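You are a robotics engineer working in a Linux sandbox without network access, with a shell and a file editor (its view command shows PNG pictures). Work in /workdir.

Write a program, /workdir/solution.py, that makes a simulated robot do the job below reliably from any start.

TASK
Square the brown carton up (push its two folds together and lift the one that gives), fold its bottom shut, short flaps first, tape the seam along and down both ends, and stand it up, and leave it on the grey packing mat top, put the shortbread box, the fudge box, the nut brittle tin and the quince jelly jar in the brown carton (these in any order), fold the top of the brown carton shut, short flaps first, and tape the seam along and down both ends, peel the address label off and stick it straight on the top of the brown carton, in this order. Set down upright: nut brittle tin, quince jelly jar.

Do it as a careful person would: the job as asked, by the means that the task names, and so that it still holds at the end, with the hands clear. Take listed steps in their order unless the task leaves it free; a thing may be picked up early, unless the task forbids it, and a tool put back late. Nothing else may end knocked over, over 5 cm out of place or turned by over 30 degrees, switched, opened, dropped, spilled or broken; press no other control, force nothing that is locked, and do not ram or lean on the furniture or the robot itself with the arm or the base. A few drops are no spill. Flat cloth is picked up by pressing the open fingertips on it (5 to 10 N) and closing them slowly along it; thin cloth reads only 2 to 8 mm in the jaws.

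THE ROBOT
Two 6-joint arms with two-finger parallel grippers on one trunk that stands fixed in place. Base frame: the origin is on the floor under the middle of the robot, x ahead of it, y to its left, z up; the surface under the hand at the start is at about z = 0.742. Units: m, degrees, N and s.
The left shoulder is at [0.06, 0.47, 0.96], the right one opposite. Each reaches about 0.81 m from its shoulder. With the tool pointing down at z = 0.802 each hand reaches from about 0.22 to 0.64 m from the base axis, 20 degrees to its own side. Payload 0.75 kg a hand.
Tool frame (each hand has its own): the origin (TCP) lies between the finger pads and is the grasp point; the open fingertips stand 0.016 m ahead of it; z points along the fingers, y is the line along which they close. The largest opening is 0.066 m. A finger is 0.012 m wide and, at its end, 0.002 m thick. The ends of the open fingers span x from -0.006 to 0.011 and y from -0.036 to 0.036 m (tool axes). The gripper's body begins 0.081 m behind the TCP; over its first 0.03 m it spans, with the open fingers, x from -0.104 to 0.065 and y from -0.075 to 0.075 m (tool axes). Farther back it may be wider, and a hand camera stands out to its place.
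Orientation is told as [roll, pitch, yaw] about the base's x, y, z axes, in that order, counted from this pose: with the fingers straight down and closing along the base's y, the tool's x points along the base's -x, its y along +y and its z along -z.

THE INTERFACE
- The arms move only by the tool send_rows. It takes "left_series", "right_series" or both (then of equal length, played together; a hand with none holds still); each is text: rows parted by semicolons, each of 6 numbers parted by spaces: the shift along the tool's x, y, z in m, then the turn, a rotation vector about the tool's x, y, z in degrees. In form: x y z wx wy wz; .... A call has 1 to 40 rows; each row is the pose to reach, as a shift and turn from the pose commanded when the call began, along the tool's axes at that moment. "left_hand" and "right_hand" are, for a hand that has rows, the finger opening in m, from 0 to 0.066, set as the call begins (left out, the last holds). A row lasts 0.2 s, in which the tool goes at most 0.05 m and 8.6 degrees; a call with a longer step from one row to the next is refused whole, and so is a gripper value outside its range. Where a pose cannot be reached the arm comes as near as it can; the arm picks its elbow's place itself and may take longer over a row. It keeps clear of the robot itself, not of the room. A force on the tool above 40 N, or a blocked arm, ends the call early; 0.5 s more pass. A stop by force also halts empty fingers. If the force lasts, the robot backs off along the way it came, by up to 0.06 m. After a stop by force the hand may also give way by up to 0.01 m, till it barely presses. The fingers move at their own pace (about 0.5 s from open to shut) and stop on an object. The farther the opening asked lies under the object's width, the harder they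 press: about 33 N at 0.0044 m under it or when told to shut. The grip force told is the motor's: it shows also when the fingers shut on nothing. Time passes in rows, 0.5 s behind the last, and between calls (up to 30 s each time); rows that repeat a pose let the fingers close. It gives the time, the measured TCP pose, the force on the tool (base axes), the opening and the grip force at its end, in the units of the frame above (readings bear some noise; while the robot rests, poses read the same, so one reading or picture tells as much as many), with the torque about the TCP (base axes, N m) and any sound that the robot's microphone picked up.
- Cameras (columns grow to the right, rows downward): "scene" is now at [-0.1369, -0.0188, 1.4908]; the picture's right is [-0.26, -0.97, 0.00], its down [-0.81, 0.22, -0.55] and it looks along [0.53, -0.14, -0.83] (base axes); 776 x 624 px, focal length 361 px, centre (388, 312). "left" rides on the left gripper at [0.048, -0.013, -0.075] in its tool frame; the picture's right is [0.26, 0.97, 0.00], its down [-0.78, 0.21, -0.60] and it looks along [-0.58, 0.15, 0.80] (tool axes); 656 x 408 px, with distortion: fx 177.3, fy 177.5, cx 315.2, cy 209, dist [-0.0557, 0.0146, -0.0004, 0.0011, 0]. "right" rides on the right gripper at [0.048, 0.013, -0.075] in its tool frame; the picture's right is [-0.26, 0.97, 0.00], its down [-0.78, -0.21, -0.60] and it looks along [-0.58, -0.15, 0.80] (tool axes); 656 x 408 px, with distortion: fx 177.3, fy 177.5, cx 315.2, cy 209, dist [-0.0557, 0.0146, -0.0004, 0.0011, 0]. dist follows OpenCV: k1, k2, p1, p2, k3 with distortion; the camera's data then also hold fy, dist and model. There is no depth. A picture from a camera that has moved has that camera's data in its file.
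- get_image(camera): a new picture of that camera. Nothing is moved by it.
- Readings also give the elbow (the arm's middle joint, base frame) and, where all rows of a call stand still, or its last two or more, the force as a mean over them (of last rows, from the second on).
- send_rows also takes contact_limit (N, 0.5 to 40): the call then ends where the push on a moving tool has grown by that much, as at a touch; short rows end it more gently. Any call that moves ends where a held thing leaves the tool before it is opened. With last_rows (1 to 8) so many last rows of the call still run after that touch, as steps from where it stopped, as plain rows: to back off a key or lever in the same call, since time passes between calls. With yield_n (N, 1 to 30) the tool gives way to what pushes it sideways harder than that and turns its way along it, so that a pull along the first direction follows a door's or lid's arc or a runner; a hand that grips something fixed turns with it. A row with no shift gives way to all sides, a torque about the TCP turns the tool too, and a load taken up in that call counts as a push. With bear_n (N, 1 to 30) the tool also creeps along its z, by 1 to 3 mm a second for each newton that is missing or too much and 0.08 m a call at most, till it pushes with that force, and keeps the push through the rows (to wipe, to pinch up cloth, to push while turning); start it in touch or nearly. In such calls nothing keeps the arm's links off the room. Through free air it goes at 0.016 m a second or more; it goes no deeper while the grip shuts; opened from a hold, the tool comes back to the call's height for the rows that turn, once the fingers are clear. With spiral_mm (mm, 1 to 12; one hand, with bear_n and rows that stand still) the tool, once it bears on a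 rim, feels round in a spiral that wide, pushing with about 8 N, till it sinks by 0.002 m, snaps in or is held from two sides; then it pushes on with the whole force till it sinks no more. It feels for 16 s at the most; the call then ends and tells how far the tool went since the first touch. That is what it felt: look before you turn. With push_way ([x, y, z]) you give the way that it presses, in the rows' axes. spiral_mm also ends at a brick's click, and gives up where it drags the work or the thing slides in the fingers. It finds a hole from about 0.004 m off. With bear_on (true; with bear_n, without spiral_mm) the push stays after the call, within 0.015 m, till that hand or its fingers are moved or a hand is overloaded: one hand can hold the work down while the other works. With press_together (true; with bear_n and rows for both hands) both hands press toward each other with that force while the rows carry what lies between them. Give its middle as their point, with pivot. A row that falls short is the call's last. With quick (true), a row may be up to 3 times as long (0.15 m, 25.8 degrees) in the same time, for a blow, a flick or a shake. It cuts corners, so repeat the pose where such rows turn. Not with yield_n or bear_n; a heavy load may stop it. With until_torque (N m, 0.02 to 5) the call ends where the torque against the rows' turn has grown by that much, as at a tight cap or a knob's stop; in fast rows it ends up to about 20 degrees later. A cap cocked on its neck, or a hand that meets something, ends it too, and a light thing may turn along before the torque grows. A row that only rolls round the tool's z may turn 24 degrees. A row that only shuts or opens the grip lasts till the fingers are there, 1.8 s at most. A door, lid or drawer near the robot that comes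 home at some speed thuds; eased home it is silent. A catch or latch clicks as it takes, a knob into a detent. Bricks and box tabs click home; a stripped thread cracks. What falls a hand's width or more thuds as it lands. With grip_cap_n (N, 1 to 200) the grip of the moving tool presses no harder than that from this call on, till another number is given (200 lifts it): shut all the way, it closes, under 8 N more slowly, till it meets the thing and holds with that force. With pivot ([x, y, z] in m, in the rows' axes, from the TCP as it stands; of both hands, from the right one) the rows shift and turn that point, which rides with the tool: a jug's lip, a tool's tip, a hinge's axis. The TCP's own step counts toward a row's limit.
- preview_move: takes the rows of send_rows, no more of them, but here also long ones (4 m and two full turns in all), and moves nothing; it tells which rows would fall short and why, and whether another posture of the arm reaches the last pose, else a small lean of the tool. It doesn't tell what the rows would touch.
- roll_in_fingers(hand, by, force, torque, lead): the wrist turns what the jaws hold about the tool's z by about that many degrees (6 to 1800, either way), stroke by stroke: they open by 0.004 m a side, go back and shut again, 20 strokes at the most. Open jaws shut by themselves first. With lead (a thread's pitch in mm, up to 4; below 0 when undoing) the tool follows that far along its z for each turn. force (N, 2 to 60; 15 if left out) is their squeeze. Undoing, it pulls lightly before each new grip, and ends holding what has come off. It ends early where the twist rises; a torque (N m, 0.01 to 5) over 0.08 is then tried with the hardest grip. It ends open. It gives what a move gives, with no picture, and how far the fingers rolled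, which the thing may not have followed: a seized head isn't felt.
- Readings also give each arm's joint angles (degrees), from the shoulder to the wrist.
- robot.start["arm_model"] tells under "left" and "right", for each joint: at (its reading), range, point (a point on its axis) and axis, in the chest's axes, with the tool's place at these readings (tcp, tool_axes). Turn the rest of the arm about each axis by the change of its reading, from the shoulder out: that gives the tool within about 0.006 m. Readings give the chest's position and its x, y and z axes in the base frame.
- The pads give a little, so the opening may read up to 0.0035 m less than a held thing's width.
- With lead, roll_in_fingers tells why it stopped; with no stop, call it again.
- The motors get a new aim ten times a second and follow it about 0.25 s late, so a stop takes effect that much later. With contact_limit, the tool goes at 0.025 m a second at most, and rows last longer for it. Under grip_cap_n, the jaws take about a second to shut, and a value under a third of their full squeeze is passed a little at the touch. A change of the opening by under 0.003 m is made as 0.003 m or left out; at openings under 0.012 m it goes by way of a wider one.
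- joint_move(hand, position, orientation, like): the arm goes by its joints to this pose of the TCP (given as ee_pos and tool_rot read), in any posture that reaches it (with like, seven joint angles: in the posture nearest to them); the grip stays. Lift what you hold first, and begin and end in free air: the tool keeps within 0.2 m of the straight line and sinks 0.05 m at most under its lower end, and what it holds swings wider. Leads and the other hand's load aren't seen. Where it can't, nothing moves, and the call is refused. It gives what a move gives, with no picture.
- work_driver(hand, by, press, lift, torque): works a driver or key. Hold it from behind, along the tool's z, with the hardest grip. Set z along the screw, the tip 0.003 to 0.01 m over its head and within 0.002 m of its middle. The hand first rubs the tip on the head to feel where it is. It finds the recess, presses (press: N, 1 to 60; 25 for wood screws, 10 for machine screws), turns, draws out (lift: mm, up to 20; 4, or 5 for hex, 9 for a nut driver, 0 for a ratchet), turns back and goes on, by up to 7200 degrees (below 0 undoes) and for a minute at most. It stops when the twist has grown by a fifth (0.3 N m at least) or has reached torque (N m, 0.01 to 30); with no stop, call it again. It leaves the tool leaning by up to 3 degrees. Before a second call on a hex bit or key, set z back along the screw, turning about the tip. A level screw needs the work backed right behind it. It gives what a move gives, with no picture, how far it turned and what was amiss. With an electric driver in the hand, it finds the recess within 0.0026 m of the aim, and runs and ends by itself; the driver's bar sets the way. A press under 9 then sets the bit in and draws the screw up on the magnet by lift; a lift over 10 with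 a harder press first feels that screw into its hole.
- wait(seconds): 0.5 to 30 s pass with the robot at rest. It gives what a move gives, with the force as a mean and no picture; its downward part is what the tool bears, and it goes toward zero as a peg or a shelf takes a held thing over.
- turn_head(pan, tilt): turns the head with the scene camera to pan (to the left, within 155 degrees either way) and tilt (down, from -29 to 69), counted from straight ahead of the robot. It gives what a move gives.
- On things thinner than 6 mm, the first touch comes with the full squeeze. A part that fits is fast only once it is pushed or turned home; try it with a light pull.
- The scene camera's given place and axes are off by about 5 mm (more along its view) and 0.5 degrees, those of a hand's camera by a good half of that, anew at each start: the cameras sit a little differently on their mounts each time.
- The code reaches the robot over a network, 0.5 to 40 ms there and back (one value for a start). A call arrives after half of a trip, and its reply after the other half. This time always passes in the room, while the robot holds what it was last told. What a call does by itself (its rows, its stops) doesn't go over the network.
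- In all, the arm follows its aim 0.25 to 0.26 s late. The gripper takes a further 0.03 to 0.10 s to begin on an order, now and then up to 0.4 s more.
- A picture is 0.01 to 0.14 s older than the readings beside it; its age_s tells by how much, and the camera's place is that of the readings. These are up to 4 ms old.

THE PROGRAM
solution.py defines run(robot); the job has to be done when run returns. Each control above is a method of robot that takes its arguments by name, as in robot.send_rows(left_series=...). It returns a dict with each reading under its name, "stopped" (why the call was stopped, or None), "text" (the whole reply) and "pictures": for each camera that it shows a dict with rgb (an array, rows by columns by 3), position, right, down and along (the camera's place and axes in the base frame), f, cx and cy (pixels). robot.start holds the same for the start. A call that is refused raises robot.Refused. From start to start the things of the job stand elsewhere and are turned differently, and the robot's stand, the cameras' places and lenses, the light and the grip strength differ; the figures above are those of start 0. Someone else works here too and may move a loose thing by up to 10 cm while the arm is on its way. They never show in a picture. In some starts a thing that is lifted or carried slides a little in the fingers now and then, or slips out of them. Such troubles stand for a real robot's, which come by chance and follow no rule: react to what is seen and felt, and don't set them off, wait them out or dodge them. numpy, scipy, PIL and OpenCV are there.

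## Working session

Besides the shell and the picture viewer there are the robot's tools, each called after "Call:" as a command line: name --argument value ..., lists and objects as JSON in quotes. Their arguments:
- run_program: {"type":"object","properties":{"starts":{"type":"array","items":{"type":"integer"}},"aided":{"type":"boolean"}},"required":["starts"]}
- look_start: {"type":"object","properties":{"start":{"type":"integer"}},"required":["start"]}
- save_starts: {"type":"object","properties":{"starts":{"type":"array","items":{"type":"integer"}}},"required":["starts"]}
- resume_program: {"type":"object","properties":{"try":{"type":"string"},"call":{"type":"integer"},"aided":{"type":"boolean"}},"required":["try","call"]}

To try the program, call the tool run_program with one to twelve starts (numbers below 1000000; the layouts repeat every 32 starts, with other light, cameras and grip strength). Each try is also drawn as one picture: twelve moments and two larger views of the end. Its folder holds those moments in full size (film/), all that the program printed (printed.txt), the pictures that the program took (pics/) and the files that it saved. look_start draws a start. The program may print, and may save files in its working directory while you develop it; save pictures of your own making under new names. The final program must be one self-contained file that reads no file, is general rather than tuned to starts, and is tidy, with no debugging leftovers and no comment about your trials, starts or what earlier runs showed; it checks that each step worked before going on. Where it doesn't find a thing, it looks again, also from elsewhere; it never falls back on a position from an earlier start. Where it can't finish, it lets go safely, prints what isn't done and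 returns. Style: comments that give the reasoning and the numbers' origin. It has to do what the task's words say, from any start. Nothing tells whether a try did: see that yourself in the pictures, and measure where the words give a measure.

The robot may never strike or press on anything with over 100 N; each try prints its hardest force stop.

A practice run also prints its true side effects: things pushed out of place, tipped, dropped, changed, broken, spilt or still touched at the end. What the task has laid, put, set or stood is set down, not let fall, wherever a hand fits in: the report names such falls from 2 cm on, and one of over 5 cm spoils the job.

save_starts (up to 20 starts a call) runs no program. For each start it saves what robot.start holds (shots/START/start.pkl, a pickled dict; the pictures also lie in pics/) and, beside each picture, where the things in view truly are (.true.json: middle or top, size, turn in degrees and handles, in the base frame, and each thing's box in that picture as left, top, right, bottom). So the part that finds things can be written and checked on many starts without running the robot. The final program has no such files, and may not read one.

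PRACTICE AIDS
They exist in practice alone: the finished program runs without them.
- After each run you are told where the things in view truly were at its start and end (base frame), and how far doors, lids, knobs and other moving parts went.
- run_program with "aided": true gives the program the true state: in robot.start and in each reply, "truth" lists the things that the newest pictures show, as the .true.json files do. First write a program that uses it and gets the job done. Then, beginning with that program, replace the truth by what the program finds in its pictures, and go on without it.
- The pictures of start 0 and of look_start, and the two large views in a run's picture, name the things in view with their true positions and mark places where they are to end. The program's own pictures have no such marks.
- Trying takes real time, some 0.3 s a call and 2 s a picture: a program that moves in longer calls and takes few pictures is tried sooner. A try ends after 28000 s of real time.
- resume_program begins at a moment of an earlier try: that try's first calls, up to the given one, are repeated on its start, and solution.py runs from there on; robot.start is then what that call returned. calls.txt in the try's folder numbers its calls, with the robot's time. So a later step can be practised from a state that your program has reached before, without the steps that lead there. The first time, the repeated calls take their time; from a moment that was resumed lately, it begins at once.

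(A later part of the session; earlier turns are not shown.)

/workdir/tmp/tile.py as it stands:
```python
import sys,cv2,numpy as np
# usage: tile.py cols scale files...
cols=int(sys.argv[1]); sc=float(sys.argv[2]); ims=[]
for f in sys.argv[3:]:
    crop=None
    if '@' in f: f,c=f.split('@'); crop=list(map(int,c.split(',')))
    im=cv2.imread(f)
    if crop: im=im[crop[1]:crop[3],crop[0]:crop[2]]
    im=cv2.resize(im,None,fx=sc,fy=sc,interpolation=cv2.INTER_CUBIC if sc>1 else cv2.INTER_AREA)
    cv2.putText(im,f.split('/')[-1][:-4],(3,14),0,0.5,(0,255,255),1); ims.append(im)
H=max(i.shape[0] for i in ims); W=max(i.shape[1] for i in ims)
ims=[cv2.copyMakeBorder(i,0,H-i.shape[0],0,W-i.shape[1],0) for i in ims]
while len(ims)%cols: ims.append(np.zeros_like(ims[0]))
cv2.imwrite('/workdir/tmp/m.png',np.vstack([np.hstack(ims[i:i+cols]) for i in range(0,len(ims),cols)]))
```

Call:
run_program --starts '[3,26,58]' --aided true

```text
start 3: the program ran to its end; ended at 45 s after 55 calls; force stops 0; side effects: none; picture: runs/014_start3/film.png
truly, at the start (base frame, m): grey packing mat top top [0.46, -0.11, 0.741], turned -90.0 degrees; shortbread box middle [0.375, 0.25, 0.76], turned -2.0 degrees; brown carton inside top [0.415, -0.035, 0.82], turned -90.0 degrees; fudge box middle [0.316, 0.156, 0.758], turned 25.0 degrees; nut brittle tin middle [0.424, 0.127, 0.771], turned -161.0 degrees; quince jelly jar middle [0.48, 0.274, 0.769], turned -54.0 degrees; address label middle [0.58, 0.2, 0.815], turned -90.0 degrees; brown carton front bottom flap middle [0.371, -0.035, 0.743], turned to 0.0 degrees (shut 90.0, open 0.0); brown carton left bottom flap middle [0.375, 0.0, 0.75], turned to 0.0 degrees (shut 90.0, open 0.0); brown carton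 back bottom flap middle [0.371, -0.185, 0.752], turned to 0.0 degrees (shut 90.0, open 0.0); brown carton left wall middle [0.46, 0.0, 0.75], turned to 2.0 degrees (shut 90.0, open 0.0); brown carton back wall middle [0.46, -0.185, 0.752], turned to 178.0 degrees (shut 90.0, open 0.0); label feeder middle [0.606, 0.2, 0.777], turned -90.0 degrees; brown carton left top flap middle [0.545, 0.0, 0.75], turned to 0.0 degrees (shut 90.0, open 0.0); brown carton front top flap middle [0.549, -0.035, 0.743], turned to 0.0 degrees (shut 90.0, open 0.0); brown carton back top flap middle [0.549, -0.185, 0.752], turned to 0.0 degrees (shut 90.0, open 0.0)
truly, at the end (base frame, m): brown carton middle [0.46, -0.035, 0.743], turned -90.0 degrees; grey packing mat top top [0.46, -0.11, 0.741], turned -90.0 degrees; shortbread box middle [0.375, 0.25, 0.76], turned -2.0 degrees; brown carton inside top [0.415, -0.035, 0.82], turned -90.0 degrees; fudge box middle [0.316, 0.156, 0.758], turned 25.0 degrees; nut brittle tin middle [0.424, 0.127, 0.771], turned -161.0 degrees; quince jelly jar middle [0.48, 0.274, 0.769], turned -54.0 degrees; address label middle [0.58, 0.2, 0.815], turned -90.0 degrees; brown carton left bottom flap middle [0.375, 0.0, 0.75], turned to 0.0 degrees (shut 90.0, open 0.0); brown carton front bottom flap middle [0.371, -0.035, 0.743], turned to 0.0 degrees (shut 90.0, open 0.0); brown carton left wall middle [0.46, 0.0, 0.75], turned to 2.0 degrees (shut 90.0, open 0.0); brown carton back bottom flap middle [0.371, -0.185, 0.752], turned to 0.0 degrees (shut 90.0, open 0.0); brown carton left top flap middle [0.545, 0.0, 0.75], turned to 0.0 degrees (shut 90.0, open 0.0); brown carton back wall middle [0.46, -0.185, 0.752], turned to 178.0 degrees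 (shut 90.0, open 0.0); brown carton front top flap middle [0.549, -0.035, 0.743], turned to 0.0 degrees (shut 90.0, open 0.0); red tape gun middle [0.479, -0.413, 0.769], turned 5.0 degrees
truly, parts that move: brown carton front bottom flap turns from 90 (shut) to 0 (open) degrees: 0 at the start, 0 to 0 on the way, 0 at the end; brown carton left bottom flap turns from 90 (shut) to 0 (open) degrees: 0 at the start, 0 to 0 on the way, 0 at the end; brown carton back bottom flap turns from 90 (shut) to 0 (open) degrees: 0 at the start, 0 to 0 on the way, 0 at the end; brown carton left wall turns from 90 (shut) to 0 (open) degrees: 2 at the start, 2 to 2 on the way, 2 at the end; brown carton back wall turns from 90 (shut) to 0 (open) degrees: 178 at the start, 178 to 178 on the way, 178 at the end; brown carton left top flap turns from 90 (shut) to 0 (open) degrees: 0 at the start, 0 to 0 on the way, 0 at the end; brown carton front top flap turns from 90 (shut) to 0 (open) degrees: 0 at the start, 0 to 0 on the way, 0 at the end; brown carton back top flap turns from 90 (shut) to 0 (open) degrees: 0 at the start, 0 to 0 on the way, 0 at the end

start 26: the program ran to its end; ended at 57 s after 58 calls; force stops 0; side effects: parcel left is still touched; parcel gun is still touched; picture: runs/014_start26/film.png
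truly, at the start (base frame, m): grey packing mat top top [0.46, -0.11, 0.741], turned -90.0 degrees; shortbread box middle [0.315, 0.218, 0.76], turned 80.0 degrees; brown carton inside top [0.415, -0.035, 0.82], turned -90.0 degrees; fudge box middle [0.446, 0.148, 0.758], turned -69.0 degrees; nut brittle tin middle [0.624, 0.066, 0.772], turned 6.0 degrees; quince jelly jar middle [0.51, 0.304, 0.769], turned 175.0 degrees; address label middle [0.58, 0.2, 0.815], turned -90.0 degrees; brown carton back bottom flap middle [0.371, -0.185, 0.752], turned to 0.0 degrees (shut 90.0, open 0.0); brown carton front bottom flap middle [0.371, -0.035, 0.743], turned to 0.0 degrees (shut 90.0, open 0.0); brown carton back wall middle [0.46, -0.185, 0.752], turned to 178.0 degrees (shut 90.0, open 0.0); brown carton left bottom flap middle [0.375, 0.0, 0.75], turned to 0.0 degrees (shut 90.0, open 0.0); brown carton left wall middle [0.46, 0.0, 0.75], turned to 2.0 degrees (shut 90.0, open 0.0); brown carton back top flap middle [0.549, -0.185, 0.752], turned to 0.0 degrees (shut 90.0, open 0.0); brown carton front top flap middle [0.549, -0.035, 0.743], turned to 0.0 degrees (shut 90.0, open 0.0); brown carton left top flap middle [0.545, 0.0, 0.75], turned to 0.0 degrees (shut 90.0, open 0.0); red tape gun middle [0.479, -0.413, 0.769], turned 5.0 degrees
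truly, at the end (base frame, m): grey packing mat top top [0.46, -0.11, 0.741], turned -90.0 degrees; shortbread box middle [0.315, 0.218, 0.76], turned 80.0 degrees; brown carton inside top [0.421, -0.04, 0.82], turned -91.0 degrees; fudge box middle [0.446, 0.148, 0.758], turned -69.0 degrees; nut brittle tin middle [0.624, 0.066, 0.772], turned 6.0 degrees; quince jelly jar middle [0.51, 0.304, 0.769], turned 175.0 degrees; address label middle [0.58, 0.2, 0.815], turned -90.0 degrees; brown carton left wall middle [0.467, -0.006, 0.75], turned to 2.0 degrees (shut 90.0, open 0.0); red tape gun middle [0.531, -0.198, 0.917], turned 137.0 degrees; brown carton left top flap middle [0.552, -0.007, 0.75], turned to 0.0 degrees (shut 90.0, open 0.0); brown carton left bottom flap middle [0.382, -0.004, 0.75], turned to 0.0 degrees (shut 90.0, open 0.0); brown carton front top flap middle [0.555, -0.043, 0.743], turned to 0.1 degrees (shut 90.0, open 0.0); brown carton front bottom flap middle [0.377, -0.039, 0.743], turned to -0.0 degrees (shut 90.0, open 0.0); brown carton back wall middle [0.463, -0.191, 0.752], turned to 178.0 degrees (shut 90.0, open 0.0); brown carton back top flap middle [0.552, -0.192, 0.752], turned to 0.5 degrees (shut 90.0, open 0.0); brown carton back bottom flap middle [0.374, -0.189, 0.752], turned to 0.0 degrees (shut 90.0, open 0.0)
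truly, parts that move: brown carton back bottom flap turns from 90 (shut) to 0 (open) degrees: 0 at the start, 0 to 0 on the way, 0 at the end; brown carton front bottom flap turns from 90 (shut) to 0 (open) degrees: 0 at the start, 0 to 0 on the way, -0 at the end; brown carton back wall turns from 90 (shut) to 0 (open) degrees: 178 at the start, 178 to 178 on the way, 178 at the end; brown carton left bottom flap turns from 90 (shut) to 0 (open) degrees: 0 at the start, 0 to 0 on the way, 0 at the end; brown carton left wall turns from 90 (shut) to 0 (open) degrees: 2 at the start, 2 to 2 on the way, 2 at the end; brown carton back top flap turns from 90 (shut) to 0 (open) degrees: 0 at the start, 0 to 0.5 on the way, 0.5 at the end; brown carton front top flap turns from 90 (shut) to 0 (open) degrees: 0 at the start, 0 to 0.1 on the way, 0.1 at the end; brown carton left top flap turns from 90 (shut) to 0 (open) degrees: 0 at the start, 0 to 0 on the way, 0 at the end

start 58: the program crashed; ended at 6 s after 6 calls; force stops 0; side effects: none; picture: runs/014_start58/film.png
truly, at the start (base frame, m): brown carton middle [0.46, -0.035, 0.743], turned -90.0 degrees; grey packing mat top top [0.46, -0.11, 0.741], turned -90.0 degrees; shortbread box middle [0.315, 0.218, 0.76], turned 80.0 degrees; brown carton inside top [0.415, -0.035, 0.82], turned -90.0 degrees; fudge box middle [0.446, 0.148, 0.758], turned -69.0 degrees; nut brittle tin middle [0.624, 0.066, 0.772], turned 6.0 degrees; quince jelly jar middle [0.51, 0.304, 0.769], turned 175.0 degrees; address label middle [0.58, 0.2, 0.815], turned -90.0 degrees; brown carton back bottom flap middle [0.371, -0.185, 0.752], turned to 0.0 degrees (shut 90.0, open 0.0); brown carton front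 bottom flap middle [0.371, -0.035, 0.743], turned to 0.0 degrees (shut 90.0, open 0.0); brown carton left bottom flap middle [0.375, 0.0, 0.75], turned to 0.0 degrees (shut 90.0, open 0.0); brown carton back wall middle [0.46, -0.185, 0.752], turned to 178.0 degrees (shut 90.0, open 0.0); brown carton left wall middle [0.46, 0.0, 0.75], turned to 2.0 degrees (shut 90.0, open 0.0); label feeder middle [0.606, 0.2, 0.777], turned -90.0 degrees; brown carton back top flap middle [0.549, -0.185, 0.752], turned to 0.0 degrees (shut 90.0, open 0.0); brown carton front top flap middle [0.549, -0.035, 0.743], turned to 0.0 degrees (shut 90.0, open 0.0)
truly, at the end (base frame, m): brown carton middle [0.46, -0.035, 0.743], turned -90.0 degrees; grey packing mat top top [0.46, -0.11, 0.741], turned -90.0 degrees; shortbread box middle [0.315, 0.218, 0.76], turned 80.0 degrees; brown carton inside top [0.415, -0.035, 0.82], turned -90.0 degrees; fudge box middle [0.446, 0.148, 0.758], turned -69.0 degrees; nut brittle tin middle [0.624, 0.066, 0.772], turned 6.0 degrees; quince jelly jar middle [0.51, 0.304, 0.769], turned 175.0 degrees; address label middle [0.58, 0.2, 0.815], turned -90.0 degrees; brown carton left wall middle [0.46, 0.0, 0.75], turned to 2.0 degrees (shut 90.0, open 0.0); brown carton left top flap middle [0.545, 0.0, 0.75], turned to 0.0 degrees (shut 90.0, open 0.0); brown carton left bottom flap middle [0.375, 0.0, 0.75], turned to 0.0 degrees (shut 90.0, open 0.0); brown carton front top flap middle [0.549, -0.035, 0.743], turned to 0.0 degrees (shut 90.0, open 0.0); brown carton front bottom flap middle [0.371, -0.035, 0.743], turned to 0.0 degrees (shut 90.0, open 0.0); brown carton back wall middle [0.46, -0.185, 0.752], turned to 178.0 degrees (shut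 90.0, open 0.0); brown carton back top flap middle [0.549, -0.185, 0.752], turned to 0.0 degrees (shut 90.0, open 0.0); brown carton back bottom flap middle [0.371, -0.185, 0.752], turned to 0.0 degrees (shut 90.0, open 0.0)
truly, parts that move: brown carton back bottom flap turns from 90 (shut) to 0 (open) degrees: 0 at the start, 0 to 0 on the way, 0 at the end; brown carton front bottom flap turns from 90 (shut) to 0 (open) degrees: 0 at the start, 0 to 0 on the way, 0 at the end; brown carton left bottom flap turns from 90 (shut) to 0 (open) degrees: 0 at the start, 0 to 0 on the way, 0 at the end; brown carton back wall turns from 90 (shut) to 0 (open) degrees: 178 at the start, 178 to 178 on the way, 178 at the end; brown carton left wall turns from 90 (shut) to 0 (open) degrees: 2 at the start, 2 to 2 on the way, 2 at the end; brown carton back top flap turns from 90 (shut) to 0 (open) degrees: 0 at the start, 0 to 0 on the way, 0 at the end; brown carton front top flap turns from 90 (shut) to 0 (open) degrees: 0 at the start, 0 to 0 on the way, 0 at the end; brown carton left top flap turns from 90 (shut) to 0 (open) degrees: 0 at the start, 0 to 0 on the way, 0 at the end
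Traceback (most recent call last):
  File "solution.py", line 418, in run
    else: SHOW[:] = ['red tape gun']; gun(b, 0 if s == 26 else 40, m[0], m[1] + 0.185)
                                      ~~~^^^^^^^^^^^^^^^^^^^^^^^^^^^^^^^^^^^^^^^^^^^^^
  File "solution.py", line 391, in gun
    g = TRUTH['red tape gun']; G = rz(g['yaw']); roll = vec(*g['centre']) + G @ vec(0.0305, 0.009, 0)
        ~~~~~^^^^^^^^^^^^^^^^
KeyError: 'red tape gun'
```

```bash
cd /workdir && cat runs/014_start3/log.txt | cut -c1-200; echo; cat runs/014_start26/log.txt | cut -c1-260; python3 tmp/tile.py 3 1 runs/014_start26/g{3,4,6}.png@250,100,700,420 runs/014_start26/g{4l,5l,6l}.png@100,0,550,320 runs/014_start3/{l0,l1,r1}.png@100,0,550,320
```

```text
TEXT 4 right hand out of reach, approached as far as the arm can: row 15 (row 15: joint 6 at its end (1 is at the shoulder); short by 0.008 m and 3.0 degrees)
TEXT 4 left joints allow a turn about the tool's z of: [180.0, -160.0]
TEXT 4 right joints allow a turn about the tool's z of: [0.0, -350.0]
TEXT 5 left joints allow a turn about the tool's z of: [180.0, -160.0]
TEXT 5 right joints allow a turn about the tool's z of: [0.0, -350.0]
TEXT 6 left joints allow a turn about the tool's z of: [180.0, -160.0]
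TEXT 6 right joints allow a turn about the tool's z of: [0.0, -350.0]
TEXT 7 left joints allow a turn about the tool's z of: [180.0, -160.0]
TEXT 7 right joints allow a turn about the tool's z of: [0.0, -350.0]
#7 pre wL2 | l e[  0  48 129] F[0 4 0] r e[  0   4 139] F[0 2 2]
TEXT 8 left joints allow a turn about the tool's z of: [180.0, -160.0]
TEXT 9 left joints allow a turn about the tool's z of: [180.0, -160.0]
TEXT 10 left joints allow a turn about the tool's z of: [180.0, -160.0]
TEXT 11 right joints allow a turn about the tool's z of: [0.0, -350.0]
TEXT 12 right hand out of reach, approached as far as the arm can: row 1 (row 1: joint 6 at its end (1 is at the shoulder); short by 0.005 m and 1.0 degrees)
TEXT 12 right joints allow a turn about the tool's z of: [0.0, -350.0]
z 0.8834 0.8978
TEXT 13 left joints allow a turn about the tool's z of: [160.0, -180.0]
TEXT 13 right joints allow a turn about the tool's z of: [30.0, -320.0]
TEXT 14 left joints allow a turn about the tool's z of: [160.0, -180.0]
TEXT 15 left joints allow a turn about the tool's z of: [160.0, -180.0]
TEXT 16 left joints allow a turn about the tool's z of: [160.0, -180.0]
#16 hover wL2 | l e[  0  49 132] F[  4 -11   2] r e[ 11  14 131] F[ 2  0 -3]
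TEXT 17 taken
TEXT 18 taken
TEXT 19 left joints allow a turn about the tool's z of: [160.0, -180.0]
#19 fw wL2 | l e[ -3  49 132] F[-1  1 -1] r e[ 11  14 131] F[ 1  0 -2]
[0.3144 0.0024 1.0235] [0.371, -0.035, 0.743]
TEXT 20 left joints allow a turn about the tool's z of: [160.0, -180.0]
#20 fw wL2 | l e[ -2  49 131] F[ 1 -2  2] r e[ 11  14 131] F[ 1  2 -4]
[0.3186 0.0023 1.0225] [0.371, -0.035, 0.743]
TEXT 21 left joints allow a turn about the tool's z of: [160.0, -180.0]
#21 fw wL2 | l e[ -3  50 129] F[-2  6 -1] r e[ 11  14 131] F[ 0  1 -3]
[0.3207 0.0035 1.0213] [0.371, -0.035, 0.743]
TEXT 22 left joints allow a turn about the tool's z of: [160.0, -180.0]
#22 fw wL2 | l e[ -3  51 129] F[-2  6 -2] r e[ 11  14 132] F[ 0  0 -3]
[0.3232 0.004  1.0205] [0.371, -0.035, 0.743]
TEXT 23 left joints allow a turn about the tool's z of: [160.0, -180.0]
#23 fw wL2 | l e[ -3  51 129] F[-4  7 -1] r e[ 11  14 132] F[ 0  0 -2]
[0.3264 0.0046 1.0204] [0.371, -0.035, 0.743]
TEXT 24 left joints allow a turn about the tool's z of: [160.0, -180.0]
#24 fw wL2 | l e[ -4  52 128] F[-2  5  0] r e[ 11  14 132] F[ 1  1 -3]
[0.3288 0.005  1.0196] [0.371, -0.035, 0.743]
TEXT 25 left joints allow a turn about the tool's z of: [160.0, -180.0]
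#25 fw wL2 | l e[ -4  52 127] F[-3  7 -2] r e[ 11  14 132] F[ 1  1 -2]
[0.3314 0.0052 1.0185] [0.371, -0.035, 0.743]
TEXT 26 left joints allow a turn about the tool's z of: [160.0, -180.0]
#26 fw wL2 | l e[ -4  52 126] F[-3  8 -3] r e[ 11  14 132] F[ 0  1 -2]
[0.3344 0.0055 1.0183] [0.371, -0.035, 0.743]
TEXT 27 left joints allow a turn about the tool's z of: [160.0, -180.0]
#27 fw wL2 | l e[ -4  53 127] F[-2  7 -2] r e[ 11  14 133] F[ 1  1 -2]
[0.3377 0.006  1.0184] [0.371, -0.035, 0.743]
TEXT 28 left joints allow a turn about the tool's z of: [160.0, -180.0]
#28 fw wL2 | l e[ -4  53 126] F[-4  7 -2] r e[ 11  14 133] F[ 1  1 -2]
[0.3408 0.0062 1.0179] [0.371, -0.035, 0.743]
TEXT 29 left joints allow a turn about the tool's z of: [160.0, -180.0]
#29 fw wL2 | l e[ -4  53 126] F[-3  8 -1] r e[ 11  14 133] F[ 1  1 -1]
[0.3433 0.0064 1.0181] [0.371, -0.035, 0.743]
TEXT 30 left joints allow a turn about the tool's z of: [160.0, -180.0]
#30 fw wL2 | l e[ -4  53 127] F[-3  7 -1] r e[ 11  14 133] F[ 2  2 -3]
[0.3466 0.0062 1.0185] [0.371, -0.035, 0.743]
TEXT 31 left joints allow a turn about the tool's z of: [160.0, -180.0]
#31 fw wL2 | l e[ -3  54 127] F[-3  7 -2] r e[ 11  14 133] F[ 0  1 -1]
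[0.3501 0.0071 1.0186] [0.371, -0.035, 0.743]
TEXT 32 left joints allow a turn about the tool's z of: [160.0, -180.0]
#32 fw wL2 | l e[ -4  54 127] F[-3  8 -1] r e[ 11  14 133] F[ 1  1 -1]
[0.3528 0.0072 1.0185] [0.371, -0.035, 0.743]
TEXT 33 left joints allow a turn about the tool's z of: [160.0, -180.0]
TEXT 34 left joints allow a turn about the tool's z of: [160.0, -180.0]
TEXT 35 left joints allow a turn about the tool's z of: [160.0, -180.0]
TEXT 36 left joints allow a turn about the tool's z of: [160.0, -180.0]
TEXT 37 left joints allow a turn about the tool's z of: [160.0, -180.0]
TEXT 38 left joints allow a turn about the tool's z of: [160.0, -180.0]
TEXT 39 left joints allow a turn about the tool's z of: [160.0, -180.0]
TEXT 40 left joints allow a turn about the tool's z of: [160.0, -180.0]
#40 pin wL2 | l e[ -3  55 122] F[ 1 -4  2] r e[ 11  14 134] F[ 2  1 -1]
[0.353  0.0092 0.9864]
TEXT 41 taken
TEXT 42 right joints allow a turn about the tool's z of: [30.0, -320.0]
TEXT 43 right joints allow a turn about the tool's z of: [20.0, -320.0]
TEXT 44 right joints allow a turn about the tool's z of: [20.0, -320.0]
TEXT 45 right joints allow a turn about the tool's z of: [20.0, -320.0]
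TEXT 46 right joints allow a turn about the tool's z of: [30.0, -310.0]
#46 under wL2 ton[0.46, -0.035, 0.743] y-90 t0 | l e[ -3  55 120] F[ 2 -3  1] r e[ -5  16 132] F[-4 -2 -2]
[ 0.3595 -0.258   1.0323]
TEXT 47 taken
TEXT 48 right joints allow a turn about the tool's z of: [30.0, -310.0]
#48 th5 wL2 ton[0.46, -0.035, 0.743] y-90 t0 | l e[ -3  55 120] F[ 1 -2  2] r e[ -3  18 132] F[-3 -3 -3]
TEXT 49 right joints allow a turn about the tool's z of: [30.0, -310.0]
#49 th10 wL2 ton[0.46, -0.035, 0.743] y-90 t0 | l e[ -3  55 120] F[ 1 -1  1] r e[ -3  18 131] F[-4 -3 -3]
TEXT 50 right joints allow a turn about the tool's z of: [30.0, -310.0]
#50 th15 wL2 ton[0.46, -0.035, 0.743] y-90 t0 | l e[ -3  55 120] F[ 0 -2  1] r e[ -2  18 132] F[-2 -3 -3]
TEXT 51 taken
TEXT 52 right joints allow a turn about the tool's z of: [40.0, -310.0]
#52 th22 wL2 ton[0.46, -0.035, 0.743] y-90 t0 | l e[ -3  55 120] F[ 0 -1  1] r e[ -1  20 131] F[-2 -3 -4]
TEXT 53 right joints allow a turn about the tool's z of: [40.0, -310.0]
#53 th30 wL2 ton[0.46, -0.035, 0.743] y-90 t0 | l e[ -3  55 120] F[ 0 -2  0] r e[ -1  21 130] F[-3 -4 -4]
TEXT 54 taken
TEXT 55 right joints allow a turn about the tool's z of: [30.0, -310.0]
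#55 back wL2 ton[0.46, -0.035, 0.743] y-90 t0 | l e[ -3  55 119] F[ 0 -2  1] r e[ -1  21 132] F[2 5 1]

TEXT 4 left joints allow a turn about the tool's z of: [120.0, -220.0]
TEXT 4 right joints allow a turn about the tool's z of: [160.0, -180.0]
TEXT 5 taken
TEXT 6 taken
TEXT 7 left joints allow a turn about the tool's z of: [110.0, -230.0]
TEXT 7 right joints allow a turn about the tool's z of: [170.0, -170.0]
TEXT 8 right joints allow a turn about the tool's z of: [170.0, -170.0]
TEXT 9 right joints allow a turn about the tool's z of: [170.0, -170.0]
TEXT 10 right joints allow a turn about the tool's z of: [170.0, -170.0]
TEXT 11 left joints allow a turn about the tool's z of: [110.0, -230.0]
TEXT 12 left joints allow a turn about the tool's z of: [110.0, -230.0]
TEXT 13 left joints allow a turn about the tool's z of: [110.0, -230.0]
TEXT 14 left joints allow a turn about the tool's z of: [110.0, -230.0]
TEXT 15 left joints allow a turn about the tool's z of: [110.0, -230.0]
TEXT 16 left joints allow a turn about the tool's z of: [110.0, -230.0]
TEXT 17 right joints allow a turn about the tool's z of: [170.0, -170.0]
#17 at wL2 gun[0.479, -0.413, 0.769] y5 t0 | l e[ 2 -2  7] F[-7  8  9] r e[ 0 -1  0] F[1 0 2]
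TEXT 18 right joints allow a turn about the tool's z of: [170.0, -170.0]
#18 grip wL2 gun[0.479, -0.415, 0.769] y6 t0 | l e[ 2 -2  7] F[-6  7  8] r e[ 0  0 -1] F[1 0 7]
0.022 33.2 [-0.2, 0.29, 0.0]
TEXT 19 taken
TEXT 20 right joints allow a turn about the tool's z of: [170.0, -170.0]
#20 up wL2 gun[0.476, -0.416, 0.782] y5 t5 | l e[ 3 -3  7] F[-5  7  8] r e[-4  0 -4] F[ 1  0 -6]
[-0.11, 0.22, 0.01] 0.0217
TEXT 21 right joints allow a turn about the tool's z of: [170.0, -170.0]
#21 up wL2 gun[0.479, -0.415, 0.811] y5 t17 | l e[ 3 -3  7] F[-6  6  8] r e[-3  0 -4] F[ 1  0 -8]
[-0.08, 0.14, -0.04] 0.0217
TEXT 22 right joints allow a turn about the tool's z of: [170.0, -170.0]
#22 up wL2 gun[0.476, -0.412, 0.886] y7 t31 | l e[ 3 -3  7] F[-5  6  8] r e[-3 -1 -5] F[ 1  0 -7]
[-0.14, 0.14, -0.04] 0.0217
#23 wait wL2 gun[0.477, -0.412, 0.887] y7 t32 | l e[ 3 -3  7] F[-4  5  7] r e[-2 -1 -3] F[ 2  1 -8]
TEXT 24 taken
TEXT 25 right joints allow a turn about the tool's z of: [170.0, -170.0]
TEXT 26 right joints allow a turn about the tool's z of: [170.0, -170.0]
TEXT 27 right joints allow a turn about the tool's z of: [170.0, -170.0]
#27 use wL2 gun[0.511, -0.202, 0.954] y40 t115 | l e[ 3 -3  7] F[-4  5  7] r e[ 1  0 -1] F[ 5  0 -9]
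{'name': 'red tape gun', 'centre': [0.511, -0.202, 0.954], 'size': [0.307, 0.125, 0.058], 'yaw': 40.0, 'tilt': 115, 'foot_top_z': [0.805, 1.104], 'handles': [[0.442, -0.247, 1.002]], 'n': 27} 0.0217 (array([ 0.4439, -0.2091,  0.963 ]), array([[-0.6183,  0.7859
       [ 0.0097,  0.0069,  0.9999],
       [ 0.7859,  0.6183, -0.0119]]))
TEXT 28 taken
TEXT 29 taken
TEXT 30 taken
TEXT 31 right joints allow a turn about the tool's z of: [170.0, -170.0]
TEXT 32 right joints allow a turn about the tool's z of: [170.0, -170.0]
TEXT 33 right joints allow a turn about the tool's z of: [170.0, -170.0]
TEXT 34 right joints allow a turn about the tool's z of: [170.0, -170.0]
TEXT 35 right joints allow a turn about the tool's z of: [170.0, -170.0]
TEXT 36 right joints allow a turn about the tool's z of: [170.0, -170.0]
TEXT 37 right joints allow a turn about the tool's z of: [170.0, -170.0]
TEXT 38 right joints allow a turn about the tool's z of: [170.0, -170.0]
TEXT 39 right joints allow a turn about the tool's z of: [180.0, -170.0]
#39 touch wL2 gun[0.51, -0.202, 0.929] y40 t115 | l e[ 3 -4  7] F[-3  3  7] r e[0 0 2] F[-2  0 -2]
[ 0.534  -0.2161  0.7713]
TEXT 40 right joints allow a turn about the tool's z of: [180.0, -170.0]
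TEXT 41 right joints allow a turn about the tool's z of: [180.0, -160.0]
#41 roll wL2 gun[0.491, -0.202, 0.923] y40 t115 | l e[ 4 -4  7] F[-3  4  8] r e[0 0 0] F[ 6  0 -9]
0.0217 [-0.32, 0.27, -0.01]
TEXT 42 right joints allow a turn about the tool's z of: [180.0, -160.0]
#42 roll wL2 gun[0.463, -0.201, 0.922] y39 t115 | l e[ 4 -4  7] F[-2  3  6] r e[1 0 0] F[ 5  0 -9]
0.0217 [-0.29, 0.25, 0.02]
TEXT 43 right joints allow a turn about the tool's z of: [190.0, -160.0]
#43 roll wL2 gun[0.434, -0.201, 0.923] y39 t115 | l e[ 4 -4  7] F[-3  3  7] r e[2 0 2] F[  5   1 -10]
0.0217 [-0.32, 0.24, 0.05]
TEXT 44 right joints allow a turn about the tool's z of: [190.0, -150.0]
#44 roll wL2 gun[0.404, -0.201, 0.923] y38 t115 | l e[ 4 -4  7] F[-3  2  6] r e[1 0 2] F[  3   1 -10]
0.0217 [-0.29, 0.28, 0.03]
TEXT 45 right joints allow a turn about the tool's z of: [190.0, -150.0]
#45 roll wL2 gun[0.376, -0.201, 0.922] y38 t114 | l e[ 4 -4  7] F[-3  2  7] r e[2 0 2] F[  3   0 -10]
0.0217 [-0.31, 0.27, 0.03]
TEXT 46 taken
TEXT 47 taken
TEXT 48 right joints allow a turn about the tool's z of: [150.0, -200.0]
#48 phi80 wL2 gun[0.449, -0.199, 0.934] y68 t122 | l e[ 4 -4  7] F[-2  2  8] r e[1 0 2] F[-5  0 -2]
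0.0217 [-0.16, 0.15, -0.07] {'name': 'red tape gun', 'centre': [0.449, -0.199, 0.934], 'size': [0.307, 0.125, 0.058], 'yaw': 68.0, 'tilt': 122, 'foot_top_z': [0.78, 1.088], 'handles': [[0.412, -0.247, 1.007]], 'n': 48}
TEXT 49 right joints allow a turn about the tool's z of: [110.0, -230.0]
#49 phi110 wL2 gun[0.516, -0.196, 0.903] y113 t122 | l e[ 4 -4  7] F[-2  2  7] r e[0 2 2] F[-5  0 -1]
0.0217 [-0.11, -0.01, -0.06] {'name': 'red tape gun', 'centre': [0.516, -0.196, 0.903], 'size': [0.307, 0.125, 0.058], 'yaw': 113.0, 'tilt': 122, 'foot_top_z': [0.748, 1.059], 'handles': [[0.522, -0.249, 0.983]], 'n': 49}
TEXT 50 right joints allow a turn about the tool's z of: [80.0, -260.0]
#50 phi130 wL2 gun[0.548, -0.197, 0.864] y132 t117 | l e[ 4 -4  7] F[-2  2  6] r e[-1  1  1] F[-6 -1 -2]
0.0217 [-0.12, -0.12, 0.04] {'name': 'red tape gun', 'centre': [0.548, -0.197, 0.864], 'size': [0.307, 0.125, 0.058], 'yaw': 132.0, 'tilt': 117, 'foot_top_z': [0.713, 1.014], 'handles': [[0.581, -0.251, 0.935]], 'n': 50}
TEXT 51 right joints allow a turn about the tool's z of: [70.0, -270.0]
#51 phi140 wL2 gun[0.56, -0.197, 0.841] y137 t114 | l e[ 4 -4  7] F[-2  1  7] r e[0 1 1] F[-7 -2 -1]
0.0217 [-0.03, -0.13, 0.07] {'name': 'red tape gun', 'centre': [0.56, -0.197, 0.841], 'size': [0.307, 0.125, 0.058], 'yaw': 137.0, 'tilt': 114, 'foot_top_z': [0.699, 0.983], 'handles': [[0.605, -0.251, 0.905]], 'n': 51}
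TEXT 52 right joints allow a turn about the tool's z of: [60.0, -280.0]
#52 phi150 wL2 gun[0.575, -0.202, 0.834] y139 t112 | l e[ 4 -4  7] F[-1  1  6] r e[ 9 -5 18] F[-4 -1  9]
0.0217 [0.21, 0.21, -0.14] {'name': 'red tape gun', 'centre': [0.575, -0.202, 0.834], 'size': [0.307, 0.125, 0.058], 'yaw': 139.0, 'tilt': 112, 'foot_top_z': [0.71, 0.959], 'handles': [[0.631, -0.259, 0.886]], 'n': 52}
TEXT 53 taken
TEXT 54 taken
TEXT 55 right joints allow a turn about the tool's z of: [70.0, -280.0]
#55 pull wL2 gun[0.561, -0.203, 0.835] y138 t112 | l e[ 4 -4  7] F[-1  2  6] r e[ 8 -7 15] F[ 9  1 -2]
TEXT 56 right joints allow a turn about the tool's z of: [70.0, -270.0]
#56 off wL2 gun[0.531, -0.199, 0.917] y137 t114 | l e[ 4 -4  7] F[-1  3  8] r e[ 2 -1 -3] F[ 7  1 -9]
TEXT 57 taken
TEXT 58 taken
```

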